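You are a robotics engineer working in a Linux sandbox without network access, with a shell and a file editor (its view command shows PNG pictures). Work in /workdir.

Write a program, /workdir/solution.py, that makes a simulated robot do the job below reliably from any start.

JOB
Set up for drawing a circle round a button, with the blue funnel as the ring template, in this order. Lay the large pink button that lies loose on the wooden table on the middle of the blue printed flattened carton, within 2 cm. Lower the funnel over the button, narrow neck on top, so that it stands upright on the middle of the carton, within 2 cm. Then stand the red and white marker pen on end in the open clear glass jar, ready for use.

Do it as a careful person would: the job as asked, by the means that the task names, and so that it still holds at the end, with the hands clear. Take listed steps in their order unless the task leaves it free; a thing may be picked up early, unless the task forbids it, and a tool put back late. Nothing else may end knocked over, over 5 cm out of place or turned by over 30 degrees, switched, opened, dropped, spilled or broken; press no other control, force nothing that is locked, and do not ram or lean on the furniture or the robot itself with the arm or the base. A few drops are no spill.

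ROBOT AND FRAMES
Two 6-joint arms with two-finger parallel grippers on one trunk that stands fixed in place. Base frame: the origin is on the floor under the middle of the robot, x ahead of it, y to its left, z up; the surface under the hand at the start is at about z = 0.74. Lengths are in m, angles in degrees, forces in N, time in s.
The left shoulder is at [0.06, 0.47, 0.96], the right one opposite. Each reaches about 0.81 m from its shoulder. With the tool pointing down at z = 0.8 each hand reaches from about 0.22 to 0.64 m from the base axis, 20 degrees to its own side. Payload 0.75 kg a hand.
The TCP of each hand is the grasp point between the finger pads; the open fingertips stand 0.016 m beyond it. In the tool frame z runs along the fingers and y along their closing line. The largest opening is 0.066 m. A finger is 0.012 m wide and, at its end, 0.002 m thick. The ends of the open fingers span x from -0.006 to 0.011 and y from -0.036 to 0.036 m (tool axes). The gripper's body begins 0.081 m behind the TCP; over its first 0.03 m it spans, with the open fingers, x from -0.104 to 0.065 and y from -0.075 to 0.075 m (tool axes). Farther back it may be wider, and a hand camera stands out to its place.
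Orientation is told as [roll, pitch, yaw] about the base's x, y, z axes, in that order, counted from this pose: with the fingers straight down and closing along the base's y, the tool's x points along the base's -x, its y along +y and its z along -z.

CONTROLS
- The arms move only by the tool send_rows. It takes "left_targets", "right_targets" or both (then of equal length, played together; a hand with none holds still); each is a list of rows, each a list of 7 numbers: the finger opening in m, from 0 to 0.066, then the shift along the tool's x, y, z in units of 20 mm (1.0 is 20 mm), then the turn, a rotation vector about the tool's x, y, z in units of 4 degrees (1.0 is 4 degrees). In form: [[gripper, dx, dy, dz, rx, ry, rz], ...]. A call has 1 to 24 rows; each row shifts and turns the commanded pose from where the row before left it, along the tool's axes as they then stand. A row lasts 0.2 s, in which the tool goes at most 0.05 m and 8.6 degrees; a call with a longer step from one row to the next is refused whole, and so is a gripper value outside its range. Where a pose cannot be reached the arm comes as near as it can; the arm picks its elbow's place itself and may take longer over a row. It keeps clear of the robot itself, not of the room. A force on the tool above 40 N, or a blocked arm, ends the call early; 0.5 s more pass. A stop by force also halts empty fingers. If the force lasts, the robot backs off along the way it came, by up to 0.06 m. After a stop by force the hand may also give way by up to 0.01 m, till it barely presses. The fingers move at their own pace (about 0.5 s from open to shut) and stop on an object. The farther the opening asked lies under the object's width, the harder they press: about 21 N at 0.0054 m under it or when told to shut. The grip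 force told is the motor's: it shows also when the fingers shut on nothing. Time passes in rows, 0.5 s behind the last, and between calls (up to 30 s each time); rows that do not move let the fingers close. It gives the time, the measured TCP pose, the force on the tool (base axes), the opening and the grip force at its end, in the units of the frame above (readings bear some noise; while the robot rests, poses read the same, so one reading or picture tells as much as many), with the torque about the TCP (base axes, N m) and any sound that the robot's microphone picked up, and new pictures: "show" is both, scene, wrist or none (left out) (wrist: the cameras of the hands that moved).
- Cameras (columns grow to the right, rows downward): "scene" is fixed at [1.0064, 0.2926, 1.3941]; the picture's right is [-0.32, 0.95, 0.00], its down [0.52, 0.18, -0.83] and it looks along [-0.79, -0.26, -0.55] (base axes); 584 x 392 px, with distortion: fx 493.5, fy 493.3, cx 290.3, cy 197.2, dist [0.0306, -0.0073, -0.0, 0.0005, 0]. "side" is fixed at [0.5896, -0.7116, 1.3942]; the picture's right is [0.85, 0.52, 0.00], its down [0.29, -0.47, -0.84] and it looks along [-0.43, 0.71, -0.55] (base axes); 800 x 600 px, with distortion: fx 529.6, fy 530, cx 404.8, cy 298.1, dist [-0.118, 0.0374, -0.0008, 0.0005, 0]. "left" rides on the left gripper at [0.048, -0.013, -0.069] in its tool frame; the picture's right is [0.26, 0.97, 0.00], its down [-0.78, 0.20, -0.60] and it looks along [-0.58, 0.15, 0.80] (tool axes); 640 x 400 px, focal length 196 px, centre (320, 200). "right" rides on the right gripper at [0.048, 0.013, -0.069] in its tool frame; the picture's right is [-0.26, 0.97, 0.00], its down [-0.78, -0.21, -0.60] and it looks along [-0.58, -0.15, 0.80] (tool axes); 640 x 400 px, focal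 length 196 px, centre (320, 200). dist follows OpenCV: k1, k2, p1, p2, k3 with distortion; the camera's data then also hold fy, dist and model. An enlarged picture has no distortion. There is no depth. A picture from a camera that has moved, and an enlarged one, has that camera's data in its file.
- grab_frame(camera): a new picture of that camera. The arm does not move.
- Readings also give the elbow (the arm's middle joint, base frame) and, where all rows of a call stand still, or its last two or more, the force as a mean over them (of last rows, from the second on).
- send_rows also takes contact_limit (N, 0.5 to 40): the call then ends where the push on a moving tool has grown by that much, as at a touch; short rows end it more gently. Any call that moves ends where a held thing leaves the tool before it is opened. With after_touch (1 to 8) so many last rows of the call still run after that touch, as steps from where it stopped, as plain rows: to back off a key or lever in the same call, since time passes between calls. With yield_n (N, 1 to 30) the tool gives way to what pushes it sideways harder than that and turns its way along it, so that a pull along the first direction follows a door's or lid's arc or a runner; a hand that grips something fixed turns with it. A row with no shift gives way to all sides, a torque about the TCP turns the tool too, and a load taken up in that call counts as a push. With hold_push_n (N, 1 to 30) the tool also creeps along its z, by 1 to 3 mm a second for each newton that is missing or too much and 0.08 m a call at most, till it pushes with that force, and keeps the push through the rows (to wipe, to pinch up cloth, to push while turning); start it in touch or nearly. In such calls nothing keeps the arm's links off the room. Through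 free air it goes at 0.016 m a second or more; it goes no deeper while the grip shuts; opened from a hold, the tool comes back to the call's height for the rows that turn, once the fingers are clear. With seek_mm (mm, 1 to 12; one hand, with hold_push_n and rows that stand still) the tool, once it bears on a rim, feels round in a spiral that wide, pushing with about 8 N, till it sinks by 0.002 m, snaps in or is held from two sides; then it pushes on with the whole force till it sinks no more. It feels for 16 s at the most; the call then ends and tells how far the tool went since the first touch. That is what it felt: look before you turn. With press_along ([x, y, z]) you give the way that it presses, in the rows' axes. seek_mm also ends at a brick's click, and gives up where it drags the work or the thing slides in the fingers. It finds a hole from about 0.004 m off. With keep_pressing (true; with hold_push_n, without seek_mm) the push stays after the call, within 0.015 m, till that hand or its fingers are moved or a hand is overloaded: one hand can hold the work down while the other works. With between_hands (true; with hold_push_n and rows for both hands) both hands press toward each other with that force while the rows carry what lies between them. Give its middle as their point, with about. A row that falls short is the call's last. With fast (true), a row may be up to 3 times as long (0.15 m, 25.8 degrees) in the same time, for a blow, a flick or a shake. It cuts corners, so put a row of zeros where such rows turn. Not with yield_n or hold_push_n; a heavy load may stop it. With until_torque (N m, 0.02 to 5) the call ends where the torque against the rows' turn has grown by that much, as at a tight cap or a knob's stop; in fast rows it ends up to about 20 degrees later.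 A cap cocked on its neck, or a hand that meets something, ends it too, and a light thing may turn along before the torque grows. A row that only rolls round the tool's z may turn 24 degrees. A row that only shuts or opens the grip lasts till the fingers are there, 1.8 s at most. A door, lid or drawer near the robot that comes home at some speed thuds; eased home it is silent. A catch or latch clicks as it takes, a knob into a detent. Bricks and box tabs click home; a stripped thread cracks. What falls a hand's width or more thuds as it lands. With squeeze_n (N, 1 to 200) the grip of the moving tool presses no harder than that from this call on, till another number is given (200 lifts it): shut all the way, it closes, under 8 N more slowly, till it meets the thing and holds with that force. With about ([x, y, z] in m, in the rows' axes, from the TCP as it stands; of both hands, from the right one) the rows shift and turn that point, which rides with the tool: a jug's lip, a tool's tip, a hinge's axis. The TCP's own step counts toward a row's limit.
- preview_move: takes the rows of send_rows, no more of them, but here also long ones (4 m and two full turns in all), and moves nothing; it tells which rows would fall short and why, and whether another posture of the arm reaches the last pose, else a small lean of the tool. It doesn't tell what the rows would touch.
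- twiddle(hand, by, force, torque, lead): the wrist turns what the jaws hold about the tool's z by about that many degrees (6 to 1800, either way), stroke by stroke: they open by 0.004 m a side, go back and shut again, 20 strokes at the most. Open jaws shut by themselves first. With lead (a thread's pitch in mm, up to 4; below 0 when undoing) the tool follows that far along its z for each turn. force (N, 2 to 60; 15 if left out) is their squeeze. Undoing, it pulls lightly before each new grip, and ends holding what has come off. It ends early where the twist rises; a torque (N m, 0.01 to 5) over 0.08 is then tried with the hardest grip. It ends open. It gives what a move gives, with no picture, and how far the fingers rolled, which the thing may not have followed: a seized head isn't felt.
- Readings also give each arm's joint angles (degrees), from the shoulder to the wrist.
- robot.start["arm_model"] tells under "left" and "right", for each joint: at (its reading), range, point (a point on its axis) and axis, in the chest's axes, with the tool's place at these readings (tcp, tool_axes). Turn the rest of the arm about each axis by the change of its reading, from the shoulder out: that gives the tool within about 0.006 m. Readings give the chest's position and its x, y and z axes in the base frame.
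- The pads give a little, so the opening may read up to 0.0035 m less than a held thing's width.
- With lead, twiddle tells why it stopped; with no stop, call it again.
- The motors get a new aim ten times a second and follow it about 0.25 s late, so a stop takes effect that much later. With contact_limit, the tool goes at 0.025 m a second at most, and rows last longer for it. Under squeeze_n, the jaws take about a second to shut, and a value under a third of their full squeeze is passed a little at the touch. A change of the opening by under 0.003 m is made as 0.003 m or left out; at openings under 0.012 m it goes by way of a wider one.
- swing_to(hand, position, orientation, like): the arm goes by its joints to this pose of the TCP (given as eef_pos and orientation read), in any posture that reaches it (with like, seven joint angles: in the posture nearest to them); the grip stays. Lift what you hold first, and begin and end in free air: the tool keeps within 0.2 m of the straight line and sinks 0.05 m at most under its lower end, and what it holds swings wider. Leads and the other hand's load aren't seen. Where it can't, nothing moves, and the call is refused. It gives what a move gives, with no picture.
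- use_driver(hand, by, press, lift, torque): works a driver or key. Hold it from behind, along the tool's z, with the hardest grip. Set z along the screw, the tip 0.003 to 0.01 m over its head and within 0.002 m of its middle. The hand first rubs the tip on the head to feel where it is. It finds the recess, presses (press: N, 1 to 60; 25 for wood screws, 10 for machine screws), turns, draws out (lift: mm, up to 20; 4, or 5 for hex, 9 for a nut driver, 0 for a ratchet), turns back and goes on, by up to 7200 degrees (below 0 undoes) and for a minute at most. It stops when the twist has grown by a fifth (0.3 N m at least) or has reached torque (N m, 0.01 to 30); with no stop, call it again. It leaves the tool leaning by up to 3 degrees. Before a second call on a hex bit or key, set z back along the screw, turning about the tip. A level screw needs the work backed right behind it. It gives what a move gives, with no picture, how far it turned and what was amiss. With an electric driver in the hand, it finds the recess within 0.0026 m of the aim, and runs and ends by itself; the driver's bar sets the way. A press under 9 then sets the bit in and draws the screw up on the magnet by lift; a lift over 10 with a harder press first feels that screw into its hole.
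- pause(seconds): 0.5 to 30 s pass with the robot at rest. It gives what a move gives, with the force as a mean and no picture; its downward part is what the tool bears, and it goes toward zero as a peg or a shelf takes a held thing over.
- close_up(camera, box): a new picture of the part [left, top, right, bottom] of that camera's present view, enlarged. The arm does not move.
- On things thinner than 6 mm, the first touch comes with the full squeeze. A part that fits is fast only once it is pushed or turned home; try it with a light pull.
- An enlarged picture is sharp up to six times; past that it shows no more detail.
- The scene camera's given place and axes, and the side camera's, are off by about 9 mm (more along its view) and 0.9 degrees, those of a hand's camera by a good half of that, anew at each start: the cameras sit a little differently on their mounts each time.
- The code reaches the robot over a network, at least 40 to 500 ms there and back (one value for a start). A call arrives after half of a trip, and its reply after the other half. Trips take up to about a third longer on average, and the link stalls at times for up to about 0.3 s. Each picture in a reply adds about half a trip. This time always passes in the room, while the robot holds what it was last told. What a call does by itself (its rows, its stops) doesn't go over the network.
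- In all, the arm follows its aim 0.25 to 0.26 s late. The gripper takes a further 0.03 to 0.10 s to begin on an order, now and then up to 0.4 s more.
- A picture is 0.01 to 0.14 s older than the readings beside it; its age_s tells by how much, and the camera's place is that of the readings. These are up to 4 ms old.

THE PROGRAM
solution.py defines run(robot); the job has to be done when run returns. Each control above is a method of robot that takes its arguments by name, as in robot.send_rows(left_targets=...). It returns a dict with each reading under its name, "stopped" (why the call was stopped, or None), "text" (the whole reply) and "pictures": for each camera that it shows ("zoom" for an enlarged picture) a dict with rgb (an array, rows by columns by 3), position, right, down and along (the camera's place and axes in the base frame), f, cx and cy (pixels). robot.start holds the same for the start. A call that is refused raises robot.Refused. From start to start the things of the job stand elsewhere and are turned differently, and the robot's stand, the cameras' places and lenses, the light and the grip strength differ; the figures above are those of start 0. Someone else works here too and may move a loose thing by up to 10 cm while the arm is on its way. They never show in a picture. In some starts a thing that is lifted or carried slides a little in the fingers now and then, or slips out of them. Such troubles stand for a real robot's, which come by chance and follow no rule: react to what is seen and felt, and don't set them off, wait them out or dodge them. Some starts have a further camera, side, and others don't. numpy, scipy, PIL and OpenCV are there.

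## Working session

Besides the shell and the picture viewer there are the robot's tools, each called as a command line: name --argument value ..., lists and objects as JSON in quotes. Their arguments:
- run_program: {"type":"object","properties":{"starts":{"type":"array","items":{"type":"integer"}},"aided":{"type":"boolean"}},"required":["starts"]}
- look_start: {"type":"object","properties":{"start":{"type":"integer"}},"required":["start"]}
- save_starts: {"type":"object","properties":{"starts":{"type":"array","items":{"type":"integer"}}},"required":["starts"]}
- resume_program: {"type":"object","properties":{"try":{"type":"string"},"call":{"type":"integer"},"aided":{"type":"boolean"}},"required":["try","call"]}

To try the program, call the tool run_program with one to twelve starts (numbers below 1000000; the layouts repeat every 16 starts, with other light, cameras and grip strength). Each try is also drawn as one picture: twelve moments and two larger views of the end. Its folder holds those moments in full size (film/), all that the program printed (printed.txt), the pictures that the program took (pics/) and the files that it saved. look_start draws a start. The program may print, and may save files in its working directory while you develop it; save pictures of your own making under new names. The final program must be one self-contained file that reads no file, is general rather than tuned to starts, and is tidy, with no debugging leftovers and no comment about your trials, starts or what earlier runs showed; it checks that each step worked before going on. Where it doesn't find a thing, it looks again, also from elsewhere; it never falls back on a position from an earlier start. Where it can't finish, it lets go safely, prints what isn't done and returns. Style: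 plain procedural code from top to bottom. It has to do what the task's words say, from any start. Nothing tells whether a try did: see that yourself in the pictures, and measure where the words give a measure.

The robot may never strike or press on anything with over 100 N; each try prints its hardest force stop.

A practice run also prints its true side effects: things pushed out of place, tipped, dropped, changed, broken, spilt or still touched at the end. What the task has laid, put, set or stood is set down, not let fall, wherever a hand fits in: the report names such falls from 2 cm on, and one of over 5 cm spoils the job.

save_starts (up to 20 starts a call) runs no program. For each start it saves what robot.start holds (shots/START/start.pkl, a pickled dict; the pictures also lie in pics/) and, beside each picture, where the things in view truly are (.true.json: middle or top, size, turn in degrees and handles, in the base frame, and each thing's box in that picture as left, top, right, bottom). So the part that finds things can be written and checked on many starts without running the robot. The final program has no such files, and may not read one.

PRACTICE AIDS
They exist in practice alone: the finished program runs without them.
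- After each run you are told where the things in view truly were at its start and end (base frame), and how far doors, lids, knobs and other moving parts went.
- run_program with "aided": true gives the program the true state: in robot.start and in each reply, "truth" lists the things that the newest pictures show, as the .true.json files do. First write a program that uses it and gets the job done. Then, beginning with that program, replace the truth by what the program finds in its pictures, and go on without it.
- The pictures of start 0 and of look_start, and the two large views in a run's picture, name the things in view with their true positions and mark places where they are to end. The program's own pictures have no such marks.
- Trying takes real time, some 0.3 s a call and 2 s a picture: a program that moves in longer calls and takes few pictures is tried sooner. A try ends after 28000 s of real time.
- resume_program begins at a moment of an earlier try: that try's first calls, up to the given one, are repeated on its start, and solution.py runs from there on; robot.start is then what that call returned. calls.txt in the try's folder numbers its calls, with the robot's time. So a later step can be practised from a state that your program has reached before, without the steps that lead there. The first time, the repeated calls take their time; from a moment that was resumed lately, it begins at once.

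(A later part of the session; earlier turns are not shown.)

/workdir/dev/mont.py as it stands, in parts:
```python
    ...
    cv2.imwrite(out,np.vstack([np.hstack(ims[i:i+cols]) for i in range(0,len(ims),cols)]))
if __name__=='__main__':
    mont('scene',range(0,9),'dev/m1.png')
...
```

View /workdir/runs/003_start0/film.png

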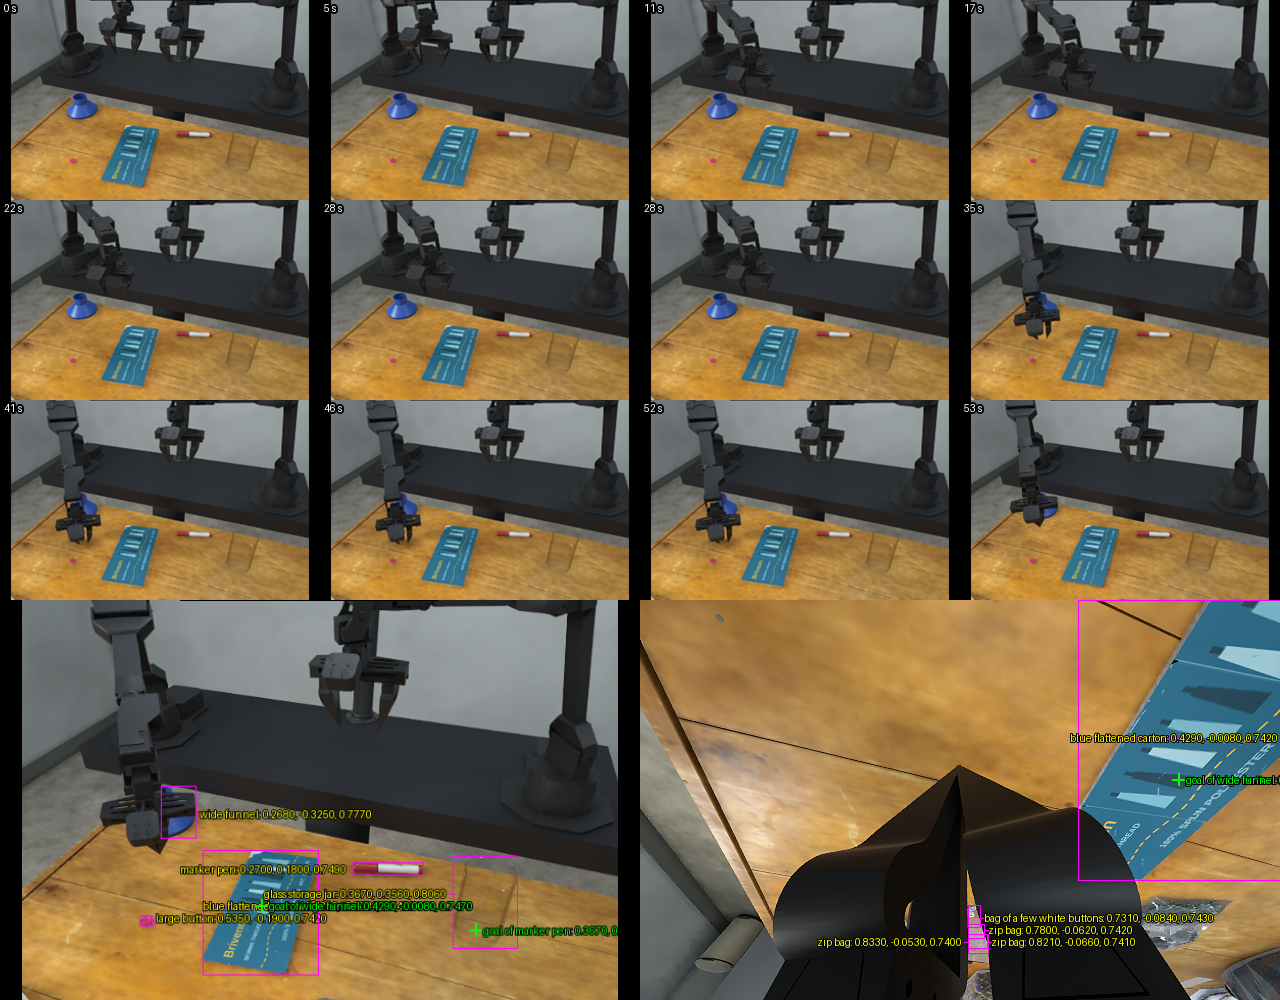

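```bash
cd /workdir && cat > dev/tile.py <<'E'
import sys, cv2, numpy as np, os
def tile(files,out,cols=3,w=640,h=400):
    ims=[]
    for f in files:
        im=cv2.imread(f) if isinstance(f,str) else f
        s=min(w/im.shape[1],h/im.shape[0]); im=cv2.resize(im,None,fx=s,fy=s,interpolation=cv2.INTER_AREA if s<1 else cv2.INTER_CUBIC)
        c=np.zeros((h,w,3),np.uint8); c[:min(h,im.shape[0]),:min(w,im.shape[1])]=im[:h,:w]
        if isinstance(f,str): cv2.putText(c,os.path.basename(f)[:-4],(5,16),0,0.5,(0,255,0),1)
        ims.append(c)
    while len(ims)%cols: ims.append(np.zeros_like(ims[0]))
    cv2.imwrite(out,np.vstack([np.hstack(ims[i:i+cols]) for i in range(0,len(ims),cols)]))
if __name__=='__main__':
    tile(sys.argv[2:],'/workdir/dev/t.png',int(sys.argv[1]))
E
cd runs/003_start0/pics; python3 /workdir/dev/tile.py 3 035_right.png 036_zoom.png 037_zoom.png 038_zoom.png 043_right.png 049_zoom.png; head -20 ../calls.txt | cut -c1-200; tail -22 ../calls.txt | cut -c1-150
```

```text
1 1.1 s send_rows
2 2.2 s send_rows
3 4.0 s send_rows
4 5.2 s send_rows
5 6.3 s send_rows
6 8.1 s send_rows
7 9.8 s pause
8 10.8 s send_rows
9 11.7 s send_rows
10 12.7 s send_rows
11 13.7 s send_rows
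12 14.6 s send_rows
13 15.6 s send_rows
14 16.6 s send_rows
15 17.5 s send_rows
16 18.5 s send_rows
17 19.5 s send_rows
18 20.4 s send_rows
19 21.4 s send_rows
20 22.3 s send_rows
32 31.9 s close_up
33 32.3 s close_up
34 32.7 s close_up
35 33.1 s close_up
36 35.1 s send_rows
37 37.7 s send_rows
38 38.8 s send_rows
39 39.7 s send_rows
40 40.6 s send_rows
41 41.6 s send_rows
42 41.8 s close_up
43 42.9 s send_rows
44 43.9 s send_rows
45 44.8 s send_rows
46 45.8 s send_rows
47 46.7 s send_rows
48 47.7 s send_rows
49 48.7 s send_rows
50 49.6 s send_rows
51 50.6 s send_rows
52 51.5 s send_rows
53 53.1 s send_rows
```

View /workdir/dev/t.png

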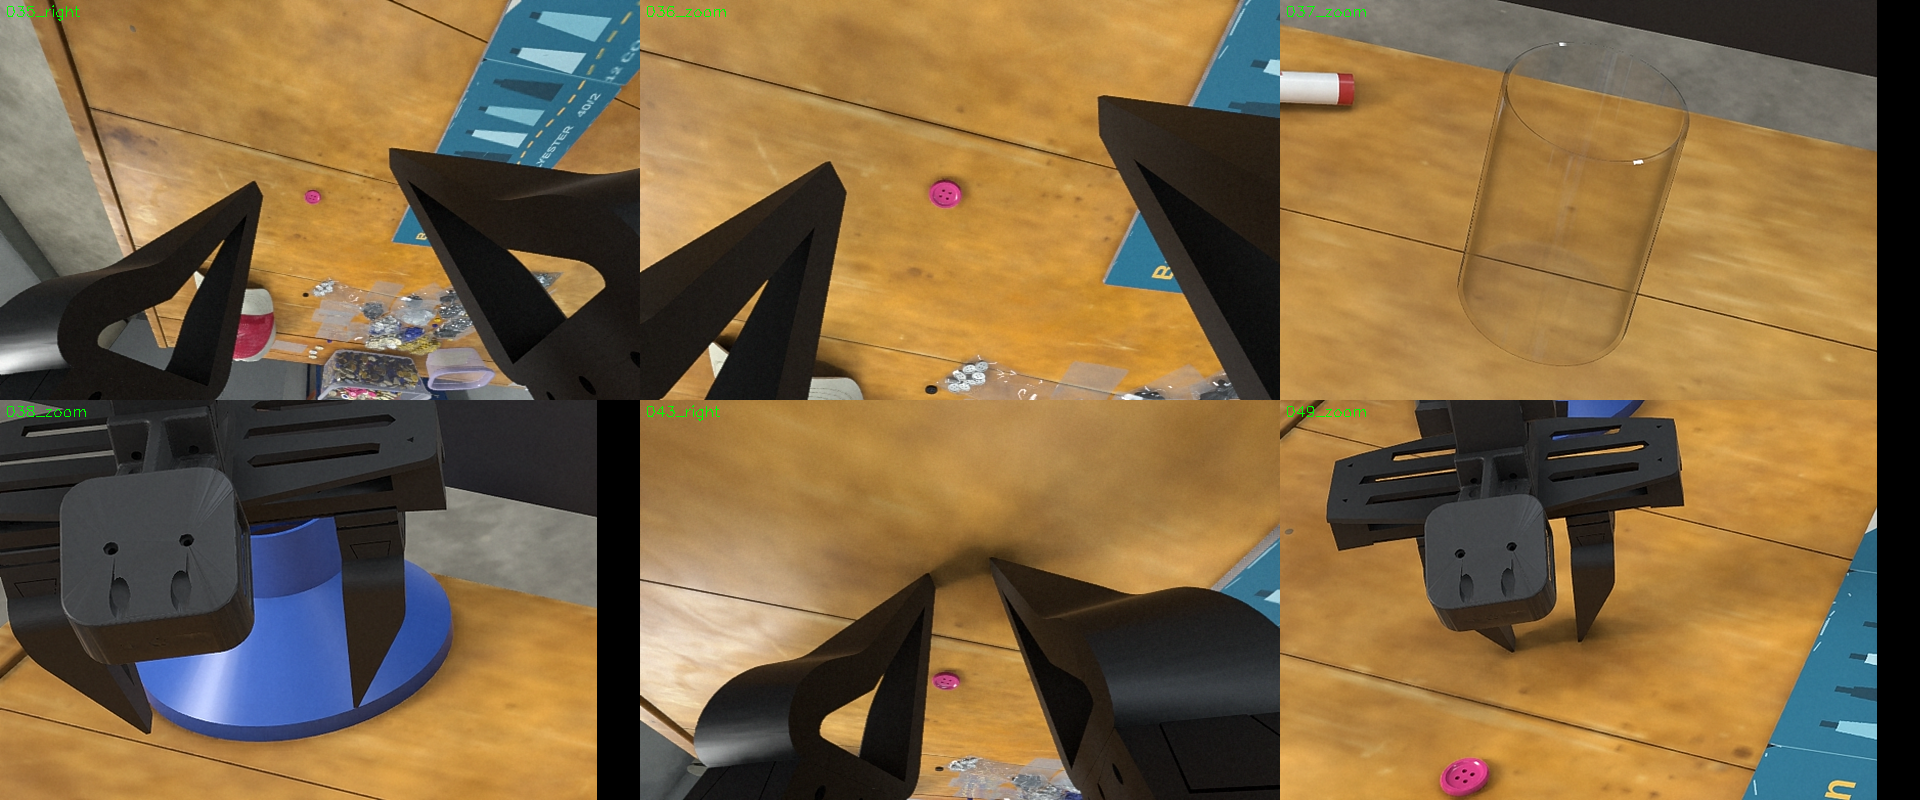

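```bash
cd /workdir
cat > dev/kin.py <<'E'
import numpy as np
from scipy.spatial.transform import Rotation as Rot
D=np.diag([-1.,1,-1])
def pose(r,h):
    return np.array(r[h+'_eef_pos']), Rot.from_euler('xyz',r[h+'_orientation'],degrees=True).as_matrix()@D
def euler(R): return Rot.from_matrix(R@D).as_euler('xyz',degrees=True)
def rot(axis,deg):
    a=np.asarray(axis,float); return Rot.from_rotvec(a/np.linalg.norm(a)*np.radians(deg)).as_matrix()
def fk(model,q,chest=(0,0,0.96)):
    R=np.eye(3); t=np.zeros(3)
    for i in range(7):
        if i==2: continue
        Ri=rot(model['axis'][i],q[i]-model['at'][i]); p=np.array(model['point'][i])
        t=t+R@(p-Ri@p); R=R@Ri
    return R@np.array(model['tcp'])+t+chest, R@np.array(model['tool_axes']).T
E
cat > solution.py <<'E'
import numpy as np, pickle, os, time, sys
sys.path.insert(0,'/workdir/dev')
from kin import *
def run(robot):
    log=[('start',robot.start)]
    rng=np.random.default_rng(1)
    def sw(h,p,R):
        try:
            robot.swing_to(hand=h,position=list(map(float,p)),orientation=list(map(float,euler(R))))
        except robot.Refused as e:
            print('refused',h,p,e); return False
        return True
    sw('right',[0.3,-0.6,1.08],D); sw('left',[0.3,0.6,1.08],D)
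    for cam in ['scene','side']:
        H,W=robot.start['pictures'][cam]['rgb'].shape[:2]
        for j in range(2):
            for i in range(3):
                log.append((cam,robot.close_up(camera=cam,box=[int(i*W/3),int((j+1)*H/3),int((i+1)*W/3),int((j+2)*H/3)])))
    for h,s in (('right',-1),('left',1)):
        n=0
        while n<18:
            p=np.array([rng.uniform(0.33,0.55),s*rng.uniform(0.0,0.3),rng.uniform(0.90,0.97) if s<0 else rng.uniform(0.97,1.0)])
            az=np.degrees(np.arctan2(p[1]-0.47*s,p[0]-0.06))
            a=rng.uniform(0,6.28)
            R=rot([np.cos(a),np.sin(a),0],rng.uniform(0,30))@rot([0,0,1],az+rng.uniform(-120,120))@D
            if not sw(h,p,R): continue
            n+=1
            r=robot.send_rows(**{h+'_targets':[[0.066,0,0,0,0,0,0]]*5},show='wrist'); log.append((h,r))
            if n%6==0:
                for d in (-1,1):
                    v=R.T@np.array([0,0,-d*1.0])
                    r=robot.send_rows(**{h+'_targets':[[0.066,*v,0,0,0]]*2+[[0.066,0,0,0,0,0,0]]*3},show='wrist'); log.append((h,r))
        sw(h,[0.3,0.6*s,1.08],D)
    pickle.dump(log,open('log.pkl','wb'))
E
```

```text
(no output)
```

run_program --starts '[0,4,13]' --aided true

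```text
start 0: the program ran to its end; ended at 181 s after 107 calls; force stops 0; side effects: none; picture: runs/004_start0/film.png
truly, at the start (base frame, m): large button middle [0.535, -0.19, 0.742], turned -97.0 degrees; blue flattened carton middle [0.429, -0.008, 0.742], turned -172.0 degrees; wide funnel middle [0.268, -0.325, 0.777], turned 14.0 degrees; marker pen middle [0.27, 0.18, 0.749], turned -74.0 degrees; glass storage jar middle [0.367, 0.356, 0.806], turned 85.0 degrees
truly, at the end (base frame, m): large button middle [0.535, -0.19, 0.742], turned -97.0 degrees; blue flattened carton middle [0.429, -0.008, 0.742], turned -172.0 degrees; wide funnel middle [0.268, -0.325, 0.777], turned 14.0 degrees; marker pen middle [0.27, 0.18, 0.749], turned -74.0 degrees; glass storage jar middle [0.367, 0.356, 0.806], turned 85.0 degrees; sorting tray middle [0.29, 0.845, 0.752], turned 90.0 degrees; scoop middle [0.175, 0.88, 0.761], turned 90.0 degrees
refused right [ 0.46044702 -0.07802923  0.95879171] it found no way there; nothing moved
refused right [ 0.51288046 -0.01881538  0.95778415] it found no way there; nothing moved
refused right [ 0.52081051 -0.18964054  0.9567192 ] it found no way there; nothing moved
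refused right [ 0.54915106 -0.07296464  0.91798072] it found no way there; nothing moved
refused right [ 0.48353659 -0.03860196  0.9263367 ] it found no way there; nothing moved
refused left [0.5422929  0.12049087 0.97885703] it found no way there; nothing moved
refused left [0.51947867 0.21970825 0.9880547 ] it found no way there; nothing moved

start 4: the program ran to its end; ended at 156 s after 107 calls; force stops 0; side effects: none; picture: runs/004_start4/film.png
truly, at the start (base frame, m): large button middle [0.537, -0.011, 0.742], turned 56.0 degrees; blue flattened carton middle [0.336, 0.115, 0.742], turned -105.0 degrees; wide funnel middle [0.294, -0.25, 0.777], turned -67.0 degrees; marker pen middle [0.295, 0.44, 0.749], turned 2.0 degrees; glass storage jar middle [0.509, 0.39, 0.806], turned 7.0 degrees; bag of safety pins middle [0.606, 0.255, 0.747], turned 90.0 degrees; bag of white labels middle [0.629, 0.262, 0.751], turned 90.0 degrees
truly, at the end (base frame, m): large button middle [0.537, -0.011, 0.742], turned 56.0 degrees; blue flattened carton middle [0.336, 0.115, 0.742], turned -105.0 degrees; wide funnel middle [0.294, -0.25, 0.777], turned -67.0 degrees; marker pen middle [0.295, 0.44, 0.749], turned 2.0 degrees; glass storage jar middle [0.509, 0.39, 0.806], turned 7.0 degrees; large button middle [0.286, 0.855, 0.75], turned 143.0 degrees; large button middle [0.31, 0.863, 0.753], turned 136.0 degrees; large button middle [0.258, 0.87, 0.746], turned 157.0 degrees; large button middle [0.271, 0.885, 0.753], turned 153.0 degrees; large button middle [0.291, 0.885, 0.749], turned 161.0 degrees; large button middle [0.294, 0.898, 0.753], turned 133.0 degrees; sorting tray middle [0.29, 0.895, 0.752], turned 90.0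 degrees; large button middle [0.255, 0.906, 0.753], turned 91.0 degrees
refused right [ 0.46044702 -0.07802923  0.95879171] it found no way there; nothing moved
refused right [ 0.51288046 -0.01881538  0.95778415] it found no way there; nothing moved
refused right [ 0.52081051 -0.18964054  0.9567192 ] it found no way there; nothing moved
refused right [ 0.54915106 -0.07296464  0.91798072] it found no way there; nothing moved
refused right [ 0.48353659 -0.03860196  0.9263367 ] it found no way there; nothing moved
refused left [0.5422929  0.12049087 0.97885703] it found no way there; nothing moved
refused left [0.51947867 0.21970825 0.9880547 ] it found no way there; nothing moved

start 13: the program ran to its end; ended at 151 s after 107 calls; force stops 0; side effects: none; picture: runs/004_start13/film.png
truly, at the start (base frame, m): large button middle [0.576, -0.105, 0.742], turned 116.0 degrees; blue flattened carton middle [0.361, 0.077, 0.742], turned 33.0 degrees; wide funnel middle [0.422, -0.149, 0.777], turned -50.0 degrees; marker pen middle [0.348, 0.28, 0.749], turned 163.0 degrees; glass storage jar middle [0.525, 0.303, 0.806], turned 89.0 degrees
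truly, at the end (base frame, m): large button middle [0.576, -0.105, 0.742], turned 116.0 degrees; blue flattened carton middle [0.361, 0.077, 0.742], turned 33.0 degrees; wide funnel middle [0.422, -0.149, 0.777], turned -50.0 degrees; marker pen middle [0.348, 0.28, 0.749], turned 163.0 degrees; glass storage jar middle [0.525, 0.303, 0.806], turned 89.0 degrees; large button middle [0.336, 0.806, 0.75], turned 143.0 degrees; large button middle [0.359, 0.813, 0.753], turned 136.0 degrees; large button middle [0.308, 0.82, 0.746], turned 157.0 degrees; large button middle [0.321, 0.835, 0.753], turned 153.0 degrees; large button middle [0.341, 0.835, 0.749], turned 161.0 degrees; large button middle [0.343, 0.849, 0.753], turned 133.0 degrees; large button middle [0.305, 0.856, 0.753], turned 91.0 degrees; sorting tray middle [0.34, 0.845, 0.752], turned 90.0 degrees; scoop middle [0.225, 0.88, 0.761], turned 90.0 degrees; large button middle [0.378, 0.88, 0.75], turned 128.0 degrees; large button middle [0.301, 0.901, 0.746], turned 152.0 degrees
refused right [ 0.46044702 -0.07802923  0.95879171] it found no way there; nothing moved
refused right [ 0.51288046 -0.01881538  0.95778415] it found no way there; nothing moved
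refused right [ 0.52081051 -0.18964054  0.9567192 ] it found no way there; nothing moved
refused right [ 0.54915106 -0.07296464  0.91798072] it found no way there; nothing moved
refused right [ 0.48353659 -0.03860196  0.9263367 ] it found no way there; nothing moved
refused left [0.5422929  0.12049087 0.97885703] it found no way there; nothing moved
refused left [0.51947867 0.21970825 0.9880547 ] it found no way there; nothing moved
```

```bash
cd /workdir && cat > dev/cam.py <<'E'
import numpy as np, cv2
class Cam:
    def __init__(s,p):
        s.rgb=p['rgb']; s.C=np.array(p['position'],float)
        R=np.array([p['right'],p['down'],p['along']],float).T
        u,_,vt=np.linalg.svd(R); s.R=u@vt
        s.f=p['f']; s.fy=p.get('fy',p['f']); s.cx=p['cx']; s.cy=p['cy']; s.dist=np.array(p.get('dist',np.zeros(5)),float)
    def proj(s,P):
        Q=(np.asarray(P,float)-s.C)@s.R; z=np.maximum(Q[...,2],1e-4)
        x=Q[...,0]/z; y=Q[...,1]/z
        if s.dist.any():
            k1,k2,p1,p2,k3=s.dist; r2=np.minimum(x*x+y*y,1.5); g=1+r2*(k1+r2*(k2+r2*k3))
            x,y=x*g+2*p1*x*y+p2*(r2+2*x*x), y*g+p1*(r2+2*y*y)+2*p2*x*y
        return np.stack([x*s.f+s.cx,y*s.fy+s.cy],-1)
    def ray(s,uv):
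        uv=np.asarray(uv,float); sh=uv.shape[:-1]
        K=np.array([[s.f,0,s.cx],[0,s.fy,s.cy],[0,0,1]])
        xy=cv2.undistortPoints(uv.reshape(-1,1,2),K,s.dist).reshape(*sh,2)
        return np.concatenate([xy,np.ones((*sh,1))],-1)@s.R.T
    def hit(s,uv,z):
        d=s.ray(uv); return s.C+d*((z-s.C[2])/d[...,2])[...,None]
def ortho(c,x0,x1,y0,y1,res,z=0.74,img=None):
    X,Y=np.meshgrid(np.arange(x0,x1,res),np.arange(y0,y1,res),indexing='ij')
    uv=c.proj(np.stack([X,Y,np.full_like(X,z)],-1)).astype(np.float32)
    return cv2.remap(c.rgb if img is None else img,np.clip(uv[...,0],-9,9999),np.clip(uv[...,1],-9,9999),cv2.INTER_LINEAR)
E
cat > dev/e1.py <<'E'
import pickle,sys; sys.path.insert(0,'dev')
from cam import *; from tile import tile
log=pickle.load(open('runs/004_start13/log.pkl','rb'))
ims=[]
for cam in ['scene','side']:
    o=0
    for t,r in log:
        if t==cam:
            o=np.maximum(o,ortho(Cam(r['pictures']['zoom']),0.15,0.9,-0.5,0.7,0.002))
    ims.append(o[...,::-1].copy())
w=[(t,r) for t,r in log if t in('left','right')]
for t,r in w[::5][:10]:
    ims.append(ortho(Cam(r['pictures'][t]),0.15,0.9,-0.5,0.7,0.002)[...,::-1].copy())
tile(ims,'dev/t.png',3,600,375)
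E
python3 dev/e1.py
```

```text
(no output)
```

View /workdir/dev/t.png

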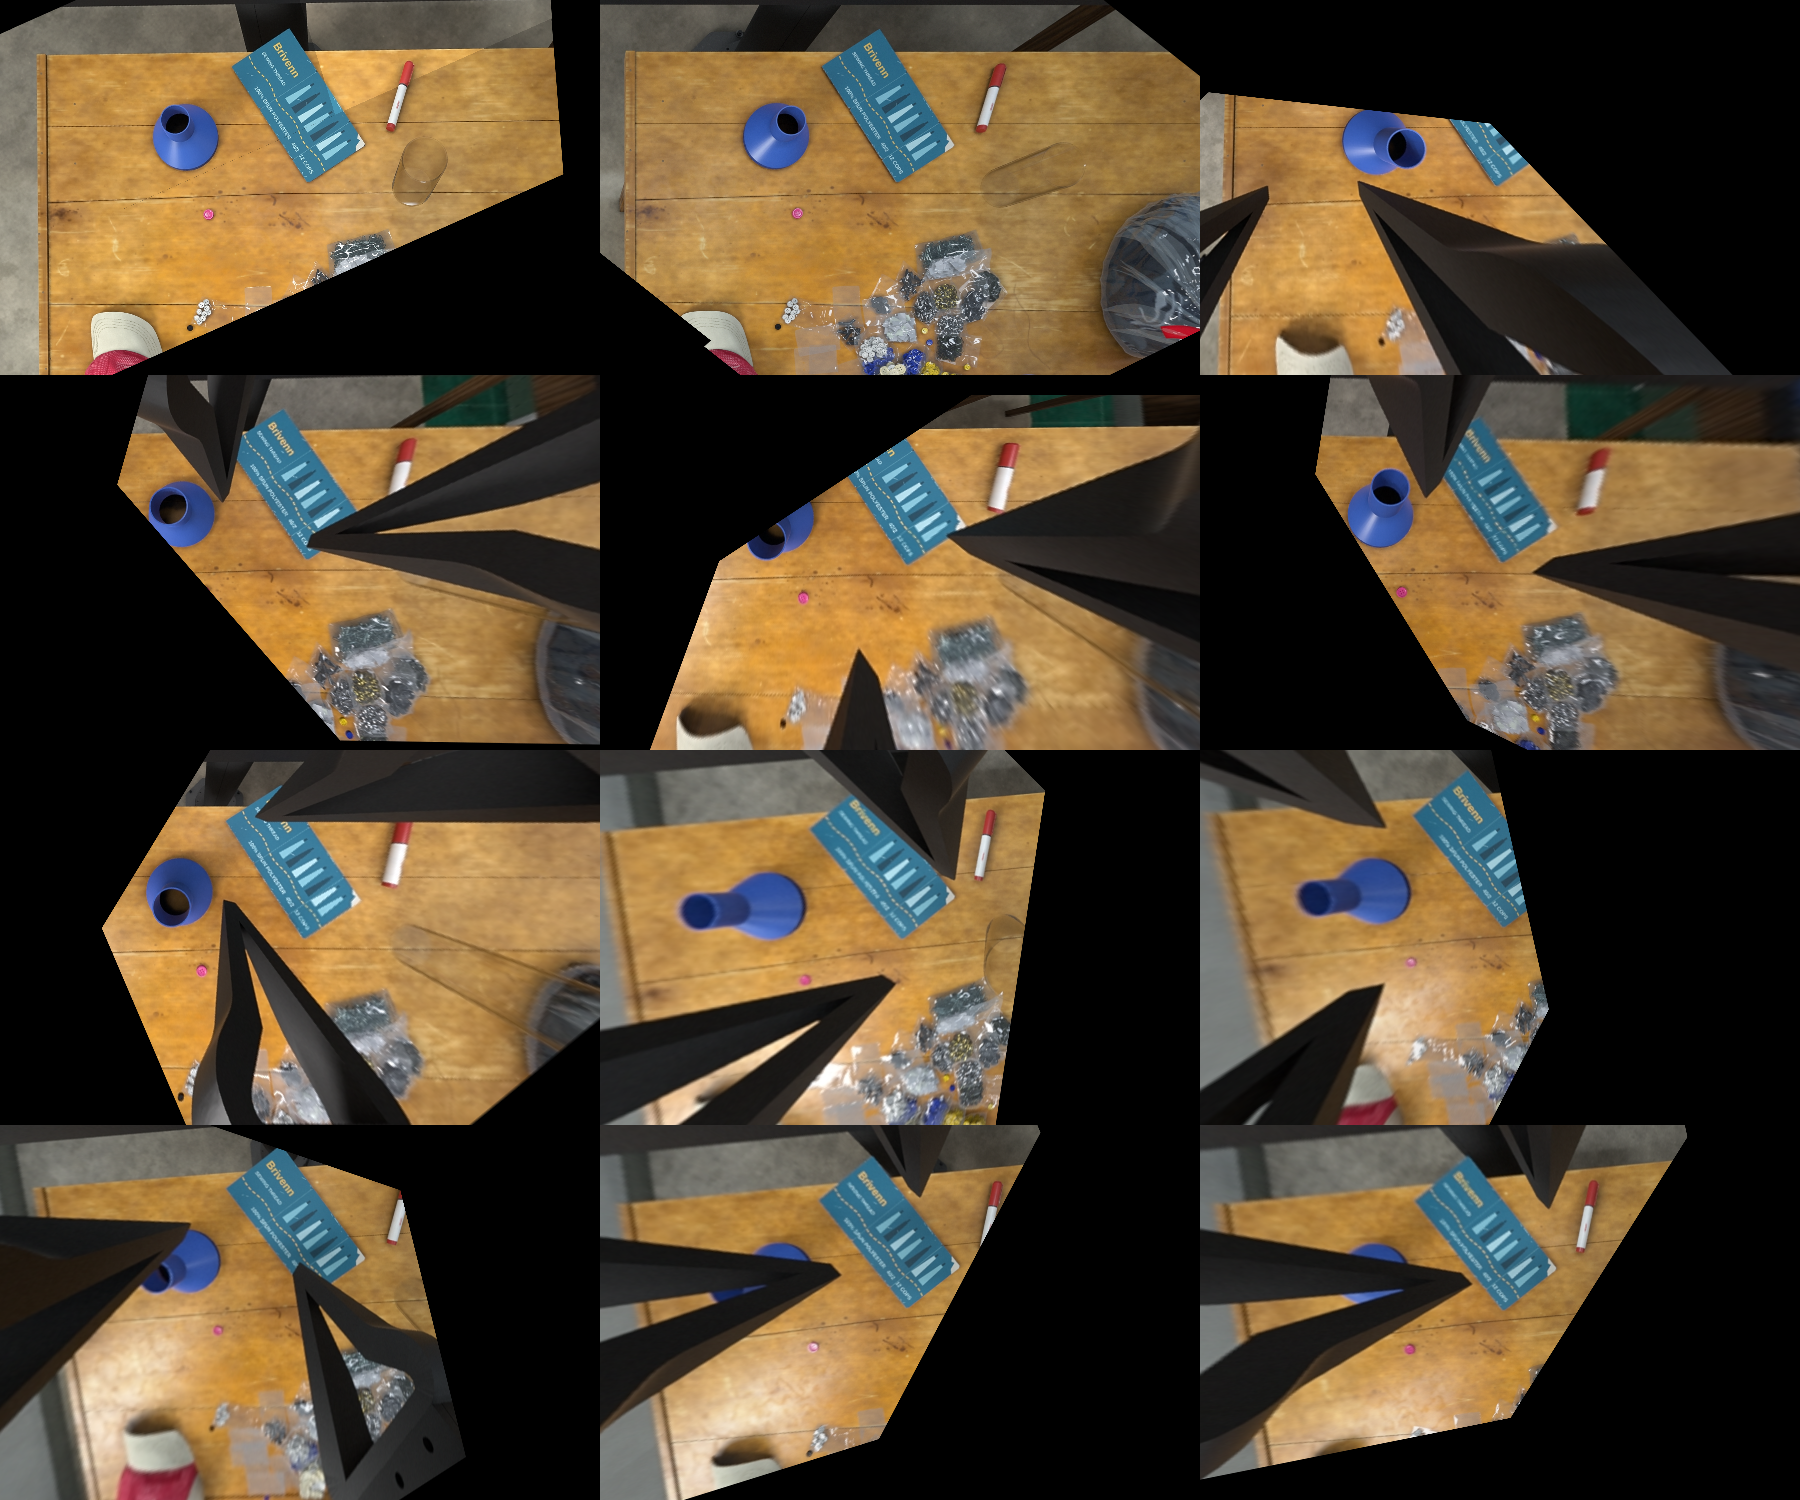

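```bash
cd /workdir && cat > dev/reg.py <<'E'
import numpy as np, cv2, copy
from scipy.optimize import least_squares
from scipy.spatial.transform import Rotation as Rot
from cam import *
RES=0.0015; X0,X1,Y0,Y1=0.12,0.95,-0.6,0.75
def blur(a,s): return cv2.GaussianBlur(a,(0,0),s)
def masks(rgb):
    hsv=cv2.cvtColor(cv2.GaussianBlur(rgb,(0,0),1.0),cv2.COLOR_RGB2HSV); h,s,v=[hsv[...,i].astype(int) for i in range(3)]
    wood=(h>=8)&(h<=27)&(s>50)&(v>65)
    teal=(h>=88)&(h<=103)&(s>60)&(v>50)
    return wood,teal
def grain(c):
    wood,teal=masks(c.rgb)
    m=cv2.morphologyEx(wood.astype(np.uint8),cv2.MORPH_CLOSE,np.ones((5,5),np.uint8))
    m=cv2.erode(m,np.ones((5,5),np.uint8),borderValue=0)
    g=np.log(c.rgb[...,:2].astype(np.float32).sum(-1)+20)
    o=ortho(c,X0,X1,Y0,Y1,RES,img=np.dstack([g,m.astype(np.float32)]))
    g,m=o[...,0],(o[...,1]>0.99).astype(np.float32)
    b=blur(g*m,1.0)/(blur(m,1.0)+1e-6)-blur(g*m,5)/(blur(m,5)+1e-6)
    return np.tanh(b/0.04)*m,m
def make_map(cams):
    G=0;M=0
    for c in cams:
        g,m=grain(c); w=cv2.distanceTransform(m.astype(np.uint8),cv2.DIST_L2,3); G=G+g*w; M=M+w
    return (G/(M+1e-6)).astype(np.float32),(M>0).astype(np.float32)
def moved(c,x):
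    d=copy.copy(c); d.R=Rot.from_rotvec(x[:3]).as_matrix()@c.R; d.C=c.C+x[3:6]; return d
def match(c,mp,half,search,step):
    G,M=mp; g,m=grain(c); out=[]
    cover=cv2.blur(m,(2*half+1,2*half+1)); Gp=np.pad(G,search)
    for i in range(half,g.shape[0]-half,step):
        for j in range(half,g.shape[1]-half,step):
            if cover[i,j]<0.8 or not M[i,j]: continue
            P=np.array([X0+i*RES,Y0+j*RES,0.74])
            if np.linalg.norm(P-c.C)>2.2*(c.C[2]-0.74): continue
            s=cv2.matchTemplate(Gp[i-half:i+half+1+2*search,j-half:j+half+1+2*search],g[i-half:i+half+1,j-half:j+half+1],cv2.TM_CCOEFF_NORMED)
            a,b=np.unravel_index(s.argmax(),s.shape)
            if min(a,b)==0 or max(a,b)==2*search or s[a,b]<0.3: continue
            da=0.5*(s[a+1,b]-s[a-1,b])/(2*s[a,b]-s[a+1,b]-s[a-1,b]+1e-6); db=0.5*(s[a,b+1]-s[a,b-1])/(2*s[a,b]-s[a,b+1]-s[a,b-1]+1e-6)
            out.append([*c.proj(P),P[0]+(a+da-search)*RES,P[1]+(b+db-search)*RES,s[a,b]])
    return np.array(out).reshape(-1,5)
def register(c,mp,verbose=False):
    x=np.zeros(6); rng=np.random.default_rng(0); sig=np.array([0.06]*3+[0.02]*3)
    for half,search,step,tol in ((18,36,16,0.003),(16,8,12,0.0015),(16,4,12,0.001)):
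        m=match(moved(c,x),mp,half,search,step)
        if len(m)<6: return None
        d0=c.ray(m[:,:2])
        def res(x):
            d=d0@Rot.from_rotvec(x[:3]).as_matrix().T; C=c.C+x[3:]
            return (C+d*((0.74-C[2])/d[:,2])[:,None])[:,:2]-m[:,2:4]
        if search>10:
            r0=res(x); J=np.stack([(res(x+1e-5*e)-r0)/1e-5 for e in np.eye(6)],-1); best=-1
            for _ in range(300):
                k=rng.choice(len(m),3,replace=False); A=J[k].reshape(-1,6)/tol
                dx=-np.linalg.solve(A.T@A+np.diag(sig**-2.),A.T@r0[k].ravel()/tol)
                sc=np.exp(-0.5*((r0+J@dx)**2).sum(1)/tol**2).sum()
                if sc>best: best,bx=sc,dx
            x=bx
        for _ in range(6):
            r0=res(x); J=np.stack([(res(x+1e-5*e)-r0)/1e-5 for e in np.eye(6)],-1)
            w=1/(1+(r0**2).sum(1)/tol**2/2)**2
            A=(J*np.sqrt(w)[:,None,None]).reshape(-1,6)/tol; H=A.T@A+np.diag(sig**-2.)
            x=x-np.linalg.solve(H,A.T@(r0*np.sqrt(w)[:,None]).ravel()/tol+x/sig**2)
        e=np.linalg.norm(res(x),axis=1); inl=e<2*tol
        if verbose: print('   ',len(m),inl.sum(),np.median(e).round(4),np.degrees(x[:3]).round(2),(x[3:]*1e3).round(1))
    return x,m[inl],np.sqrt(np.diag(np.linalg.inv(H))),len(m)
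E
cat > dev/e2.py <<'E'
import pickle,sys,time; sys.path.insert(0,'dev')
from reg import *
np.set_printoptions(suppress=True,linewidth=200)
for st in (13,0,4):
  log=pickle.load(open(f'runs/004_start{st}/log.pkl','rb'))
  mp=make_map([Cam(r['pictures']['zoom']) for t,r in log if t=='scene'])
  cv2.imwrite('dev/t.png',(mp[0]*127+128).astype(np.uint8))
  out=[]
  for t,r in log:
    if t in('left','right'):
        t0=time.time(); o=register(Cam(r['pictures'][t]),mp)
        if o is None: print(t,None); continue
        x,m,sd,n=o
        if st==13: print(t,n,len(m),m[:,4].mean().round(2),np.degrees(x[:3]).round(2),(x[3:]*1e3).round(1),np.degrees(sd[:3]).round(2),round(time.time()-t0,1))
        out.append((t,{k:v for k,v in r.items()},x,m,n))
  pickle.dump(out,open(f'dev/reg{st}.pkl','wb'))
E
python3 dev/e2.py
```

```text
right 364 347 0.92 [0.78 1.93 0.41] [ 5.1 20.9  0.9] [0.03 0.04 0.02] 0.4
right 346 335 0.92 [0.82 2.33 1.42] [ 4.9 14.   2.7] [0.04 0.03 0.02] 0.4
right 401 379 0.92 [0.27 2.07 0.04] [ 5.4 19.4  1.9] [0.04 0.04 0.03] 0.4
right 142 142 0.91 [-0.14  2.86  1.1 ] [11.1 12.6 -1. ] [0.04 0.11 0.03] 0.2
right 341 322 0.92 [0.47 2.78 0.59] [ 8.5 14.9 -2. ] [0.06 0.06 0.02] 0.4
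right 258 226 0.9 [-0.79  2.7   0.04] [ 9.9 10.7  1.5] [0.05 0.04 0.03] 0.3
right 295 259 0.9 [-0.55  2.74  0.17] [10.4 10.  -0. ] [0.04 0.04 0.03] 0.3
right 261 228 0.9 [-0.8   2.7   0.03] [10.1 10.8  1.7] [0.05 0.04 0.03] 0.3
right 149 145 0.93 [0.24 2.69 0.87] [ 9.2 13.9  0.4] [0.07 0.09 0.05] 0.2
right 369 335 0.9 [-0.2   2.6  -0.02] [ 7.8 15.1  0.7] [0.04 0.04 0.02] 0.4
right 457 447 0.9 [-0.4   2.15  0.28] [ 5.1 10.3  1.6] [0.02 0.03 0.02] 0.4
right 459 427 0.88 [-0.5   1.64 -0.14] [ 3.7 13.2  0.1] [0.02 0.03 0.02] 0.5
right 473 433 0.92 [0.25 2.23 0.32] [ 5.5 16.6  1.7] [0.03 0.03 0.02] 0.5
right 249 242 0.92 [0.36 2.55 1.4 ] [ 8.3 13.7 -1.5] [0.04 0.05 0.04] 0.3
right 318 282 0.9 [0.19 2.63 1.69] [ 9.5 13.1 -1.2] [0.03 0.04 0.03] 0.4
right 249 241 0.91 [0.37 2.52 1.38] [ 8.1 13.7 -1.8] [0.04 0.06 0.04] 0.3
right 272 254 0.95 [1.26 2.18 0.93] [ 7.6 18.7  2.9] [0.11 0.07 0.03] 0.4
right 415 396 0.85 [0.33 2.12 1.17] [ 3.  12.5  3.1] [0.02 0.04 0.02] 0.4
right 322 303 0.92 [-0.46  1.58 -0.51] [ 6.  16.  -1.4] [0.04 0.04 0.04] 0.4
right 385 338 0.93 [0.55 2.11 0.32] [ 5.1 20.3  2.2] [0.06 0.04 0.03] 0.4
right 319 306 0.88 [-0.22  2.67  0.7 ] [ 6.9 12.7  6.2] [0.03 0.04 0.02] 0.4
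right 400 377 0.92 [0.13 2.62 0.12] [ 7.9 14.5 -2.5] [0.03 0.05 0.02] 0.4
right 505 471 0.92 [0.18 2.84 0.28] [ 8.9 14.6 -2.9] [0.02 0.04 0.02] 0.5
right 423 401 0.92 [0.14 2.66 0.17] [ 7.9 14.8 -2.8] [0.03 0.05 0.02] 0.4
left 400 367 0.87 [ 0.1  -2.49 -4.45] [-3.9 15.6  2.8] [0.03 0.03 0.02] 0.5
left 338 313 0.86 [ 1.19 -1.81 -5.05] [-6.1 13.6  3.6] [0.03 0.03 0.02] 0.4
left 384 361 0.83 [ 0.72 -1.15 -4.85] [-0.1  8.8  4.2] [0.03 0.05 0.02] 0.5
left 324 301 0.88 [-0.04 -2.06 -4.27] [ 1.7 12.1  1.3] [0.05 0.07 0.03] 0.4
left 415 362 0.83 [-0.45 -3.23 -3.89] [-6.8 14.2  1.2] [0.03 0.05 0.02] 0.5
left 285 260 0.84 [ 0.24 -4.43 -3.5 ] [-4.7 16.1 -1.4] [0.05 0.04 0.04] 0.4
left 343 313 0.85 [ 0.08 -4.43 -3.45] [-4.4 16.  -1.1] [0.04 0.03 0.03] 0.4
left 290 265 0.84 [ 0.22 -4.49 -3.51] [-4.6 16.4 -1.1] [0.04 0.04 0.04] 0.4
left 459 433 0.88 [ 0.02 -2.26 -4.37] [-5.7 13.1  0.6] [0.03 0.03 0.02] 0.5
left 411 384 0.89 [ 1.5  -4.05 -3.74] [-4.8 11.3 -0.7] [0.03 0.06 0.02] 0.4
left 370 333 0.82 [ 0.09 -3.31 -4.34] [-6.3 12.9  0.2] [0.03 0.03 0.02] 0.4
left 480 407 0.82 [-1.06 -3.98 -3.43] [-4.3 11.  -2.5] [0.03 0.03 0.02] 0.5
left 335 305 0.85 [ 1.34 -1.82 -5.02] [-4.6 10.1  2.4] [0.03 0.07 0.02] 0.4
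left 469 439 0.85 [ 0.03 -2.26 -4.48] [-0.4  9.3  2.6] [0.02 0.04 0.02] 0.5
left 509 478 0.86 [ 0.02 -2.19 -4.35] [0.3 9.4 2.6] [0.02 0.04 0.01] 0.5
left 472 446 0.85 [ 0.02 -2.26 -4.48] [-0.   9.6  2.7] [0.02 0.04 0.02] 0.5
left 397 366 0.86 [ 0.24 -1.94 -5.01] [-4.  13.4  2.3] [0.03 0.02 0.02] 0.4
left 473 451 0.85 [ 0.18 -3.05 -4.34] [-0.7 10.4  2.6] [0.02 0.04 0.01] 0.5
left 390 374 0.88 [ 2.18 -0.45 -4.99] [-5.5 12.7  5.7] [0.02 0.03 0.01] 0.4
left 367 343 0.88 [-0.26 -2.55 -4.79] [-4.  13.2 -0.5] [0.03 0.03 0.03] 0.4
left 383 347 0.9 [ 1.02 -2.71 -4.62] [-3.9 13.7  3.5] [0.03 0.04 0.02] 0.4
left 377 349 0.88 [ 0.09 -1.91 -4.76] [-3.5 14.8  3.5] [0.03 0.02 0.02] 0.4
left 464 423 0.88 [ 0.07 -1.9  -4.65] [-3.7 14.3  3.7] [0.02 0.02 0.02] 0.5
left 388 356 0.87 [ 0.12 -1.94 -4.75] [-3.7 14.7  3.8] [0.03 0.02 0.02] 0.4
```

```bash
cd /workdir
cat > dev/e3.py <<'E'
import pickle,sys,time; sys.path.insert(0,'dev')
from reg import *; from kin import *
np.set_printoptions(suppress=True,linewidth=200)
for st in (13,0,4):
    log=pickle.load(open(f'runs/004_start{st}/log.pkl','rb')); S=log[0][1]
    out=pickle.load(open(f'dev/reg{st}.pkl','rb'))
    out=[o for o in out if len(o[3])>60]
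    sc=Cam(S['pictures']['scene']); sc.dist=sc.dist*0
    rng=np.random.default_rng(0)
    obs=[]
    for t,r,x,m,n in out:
        m=m[rng.choice(len(m),50,replace=False)]
        c=Cam(r['pictures'][t]); obs.append((t,r,c,m[:,:2],sc.proj(np.c_[m[:,2:4],np.full(len(m),0.74)]),x))
    # carton corners in the scene picture
    tr={t['name']:t for t in S['truth']}; ct=tr['blue flattened carton']
    o=0
    for t,r in log:
        if t=='scene': o=np.maximum(o,ortho(Cam(r['pictures']['zoom']),0.1,0.8,-0.4,0.4,0.0005,z=0.744))
    teal=masks(o)[1].astype(np.uint8); cs=max(cv2.findContours(teal,0,1)[0],key=cv2.contourArea)
    box=cv2.boxPoints(cv2.minAreaRect(cs))[:,::-1]*0.0005+[0.1,-0.4]
    print('carton',cv2.minAreaRect(cs)[1],box.mean(0),ct['centre'])
    cuv=sc.proj(np.c_[box,[0.744]*4])
    def res(v):
        s=moved(sc,v[:6]); R=[]
        for i,(t,r,c,uv,suv,x) in enumerate(obs):
            R.append((moved(c,v[6+6*i:12+6*i]).hit(uv,0.74)-s.hit(suv,0.74))[:,:2].ravel()/0.0005)
        b=s.hit(cuv,0.744); R.append((b.mean(0)-ct['centre'])[:2]/0.0003)
        R.append(v[:6]/([0.01]*3+[0.006]*3))
        R.append([np.mean(v[6:].reshape(-1,6)[:,5])/0.003])
        return np.concatenate(R)
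    v0=np.concatenate([np.zeros(6)]+[o[5] for o in obs])
    v=least_squares(res,v0,loss='soft_l1',x_scale='jac',max_nfev=30).x
    print('scene',np.degrees(v[:3]).round(2),(v[3:6]*1e3).round(1),'rms',np.sqrt(np.mean(res(v)**2))*0.5)
    b=moved(sc,v[:6]).hit(cuv,0.744); print('carton sides',np.linalg.norm(b-np.roll(b,1,0),axis=1).round(4))
    pickle.dump((S['arm_model'],[(t,{k:a for k,a in r.items() if k!='pictures'},c.C,c.R,moved(c,v[6+6*i:12+6*i]).C,moved(c,v[6+6*i:12+6*i]).R) for i,(t,r,c,uv,suv,x) in enumerate(obs)]),open(f'dev/ba{st}.pkl','wb'))
E
time python3 dev/e3.py
cat > dev/e4.py <<'E'
import pickle,sys; sys.path.insert(0,'dev')
from kin import *
from scipy.optimize import least_squares
np.set_printoptions(suppress=True,linewidth=200)
for st in (13,0,4):
    model,obs=pickle.load(open(f'dev/ba{st}.pkl','rb'))
    for h in ('right','left'):
        O=[o for o in obs if o[0]==h]
        def res(v,show=False):
            out=[]
            for t,r,C0,R0,C1,R1 in O:
                q=np.array(r[h+'_joint angles']); p,R=fk(model[h],q)
                Cm=R.T@(C0-p); Rm=R.T@R0
                dq=np.r_[v[:2],0,v[2:6]]
                p2,R2=fk(model[h],q+dq)
                C=p2+R2@(Cm+v[9:12]*1e-3); Rc=R2@Rot.from_rotvec(np.radians(v[6:9])).as_matrix()@Rm
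                G=Rot.from_rotvec([0,0,np.radians(v[12])]).as_matrix()
                C=G@(C-[0.4,0,0.74])+[0.4,0,0.74]+v[13:16]*1e-3; Rc=G@Rc
                out.append(np.r_[(C1-C)*1e3,np.degrees(Rot.from_matrix(R1@Rc.T).as_rotvec())*3])
            if show: return np.array(out)
            return np.r_[np.ravel(out),v/np.array([3]*6+[0.5]*3+[4]*3+[0.5,2,2,2])]
        v=least_squares(res,np.zeros(16)).x; e=res(v,True)
        print(st,h,'dq',v[:6].round(2),'mount',v[6:9].round(2),v[9:12].round(1),'g',v[12:].round(1))
        print('    raw rms',res(v*0,True).std(0).round(1)/[1,1,1,3,3,3],'mean',(res(v*0,True).mean(0)/[1,1,1,3,3,3]).round(1),'\n    resid rms mm',e[:,:3].std(0).round(1),'deg',(e[:,3:].std(0)/3).round(2),'max',np.abs(e[:,:3]).max().round(1))
E
python3 dev/e4.py
```

```text
carton (558.7484130859375, 277.3679504394531) [0.36200081 0.09626539] [0.361, 0.077, 0.742]
scene [-0.76 -0.25  0.34] [-40.2  -6.3 -63.5] rms 0.3920694596699664
carton sides [0.2617 0.1292 0.2612 0.1291]
carton (556.751220703125, 272.78143310546875) [ 0.41808738 -0.00149864] [0.429, -0.008, 0.742]
scene [ 0.45 -0.42  0.25] [-334.6 -179.  -376.2] rms 0.7679957450762592
carton sides [0.1151 0.0567 0.1153 0.0569]
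carton (575.966796875, 287.83819580078125) [0.3193977  0.13862291] [0.336, 0.115, 0.742]
scene [-0.57 -0.52 -0.04] [-370.5  274.7 -506.7] rms 0.9370914553089945
carton sides [0.1    0.0496 0.0998 0.0495]
13 right dq [ 0.33 -0.21 -1.31  1.39  3.67 -0.28] mount [-0.19 -0.28 -0.09] [-1.   1.8  4.6] g [  0.1   7.5  10.2 -19.4]
    raw rms [5.1        6.9        2.4        0.5        0.26666667 0.56666667] mean [  0.2  12.8 -15.2   0.    2.3   0.7] 
    resid rms mm [4.5 5.5 1.6] deg [0.19 0.09 0.32] max 9.4
13 left dq [ 1.11 -0.35  0.15 -1.38 -1.26 -4.42] mount [-0.15 -0.35  0.18] [-5.9 -5.3 -2.6] g [  1.3  -0.1  -3.3 -23.1]
    raw rms [5.1        5.1        1.4        0.66666667 0.96666667 0.53333333] mean [ -6.8 -10.2 -18.6   0.1  -2.6  -4.3] 
    resid rms mm [3.7 4.3 1.2] deg [0.09 0.06 0.14] max 11.0
0 right dq [  4.69  -7.83 -16.04   0.42  26.89   1.5 ] mount [ 0.87 -1.11 -0.26] [-30.8   2.   54.5] g [  -2.3   56.9   78.5 -244.6]
    raw rms [52.3        50.1        11.          0.36666667  0.46666667  0.13333333] mean [  -8.2   97.1 -150.    -0.1    0.7    1.3] 
    resid rms mm [32.1 41.1 13.7] deg [1.5  0.99 5.68] max 73.8
0 left dq [ 3.95  0.05 -4.09  0.76  7.72  0.79] mount [-0.34 -0.03  0.34] [-48.2  -0.6   6.4] g [   3.5   48.9  -68.5 -188.8]
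    raw rms [39.8        55.9        11.8         0.53333333  0.26666667  0.53333333] mean [  15.7 -105.8 -174.1    1.     2.4   -0.3] 
    resid rms mm [31.7 36.9  9.3] deg [0.53 0.29 1.15] max 91.0
4 right dq [ 15.56  -9.46 -19.73   0.22  31.46   4.17] mount [ 1.24 -0.67  0.29] [-32.5   3.7  58.6] g [ -13.6   83.9  100.9 -285.1]
    raw rms [57.4        54.7        12.2         0.43333333  0.33333333  0.06666667] mean [ -71.1  188.4 -164.3    0.1   -0.    -2.3] 
    resid rms mm [33.4 43.7 14.7] deg [1.75 1.11 6.67] max 80.3
4 left dq [ 3.68 -5.96  0.19  0.8   6.8   0.22] mount [-0.14 -0.35  0.09] [-53.5   2.5   5.8] g [   3.7    3.1  -13.1 -234.1]
    raw rms [43.5        62.2        12.8         0.23333333  0.3         0.1       ] mean [ -43.4  -36.7 -194.    -0.8    0.4   -0.2] 
    resid rms mm [34.2 38.7 11.6] deg [0.65 0.28 1.51] max 101.2
real	1m10.288s
user	1m29.790s
sys	0m1.085s
```

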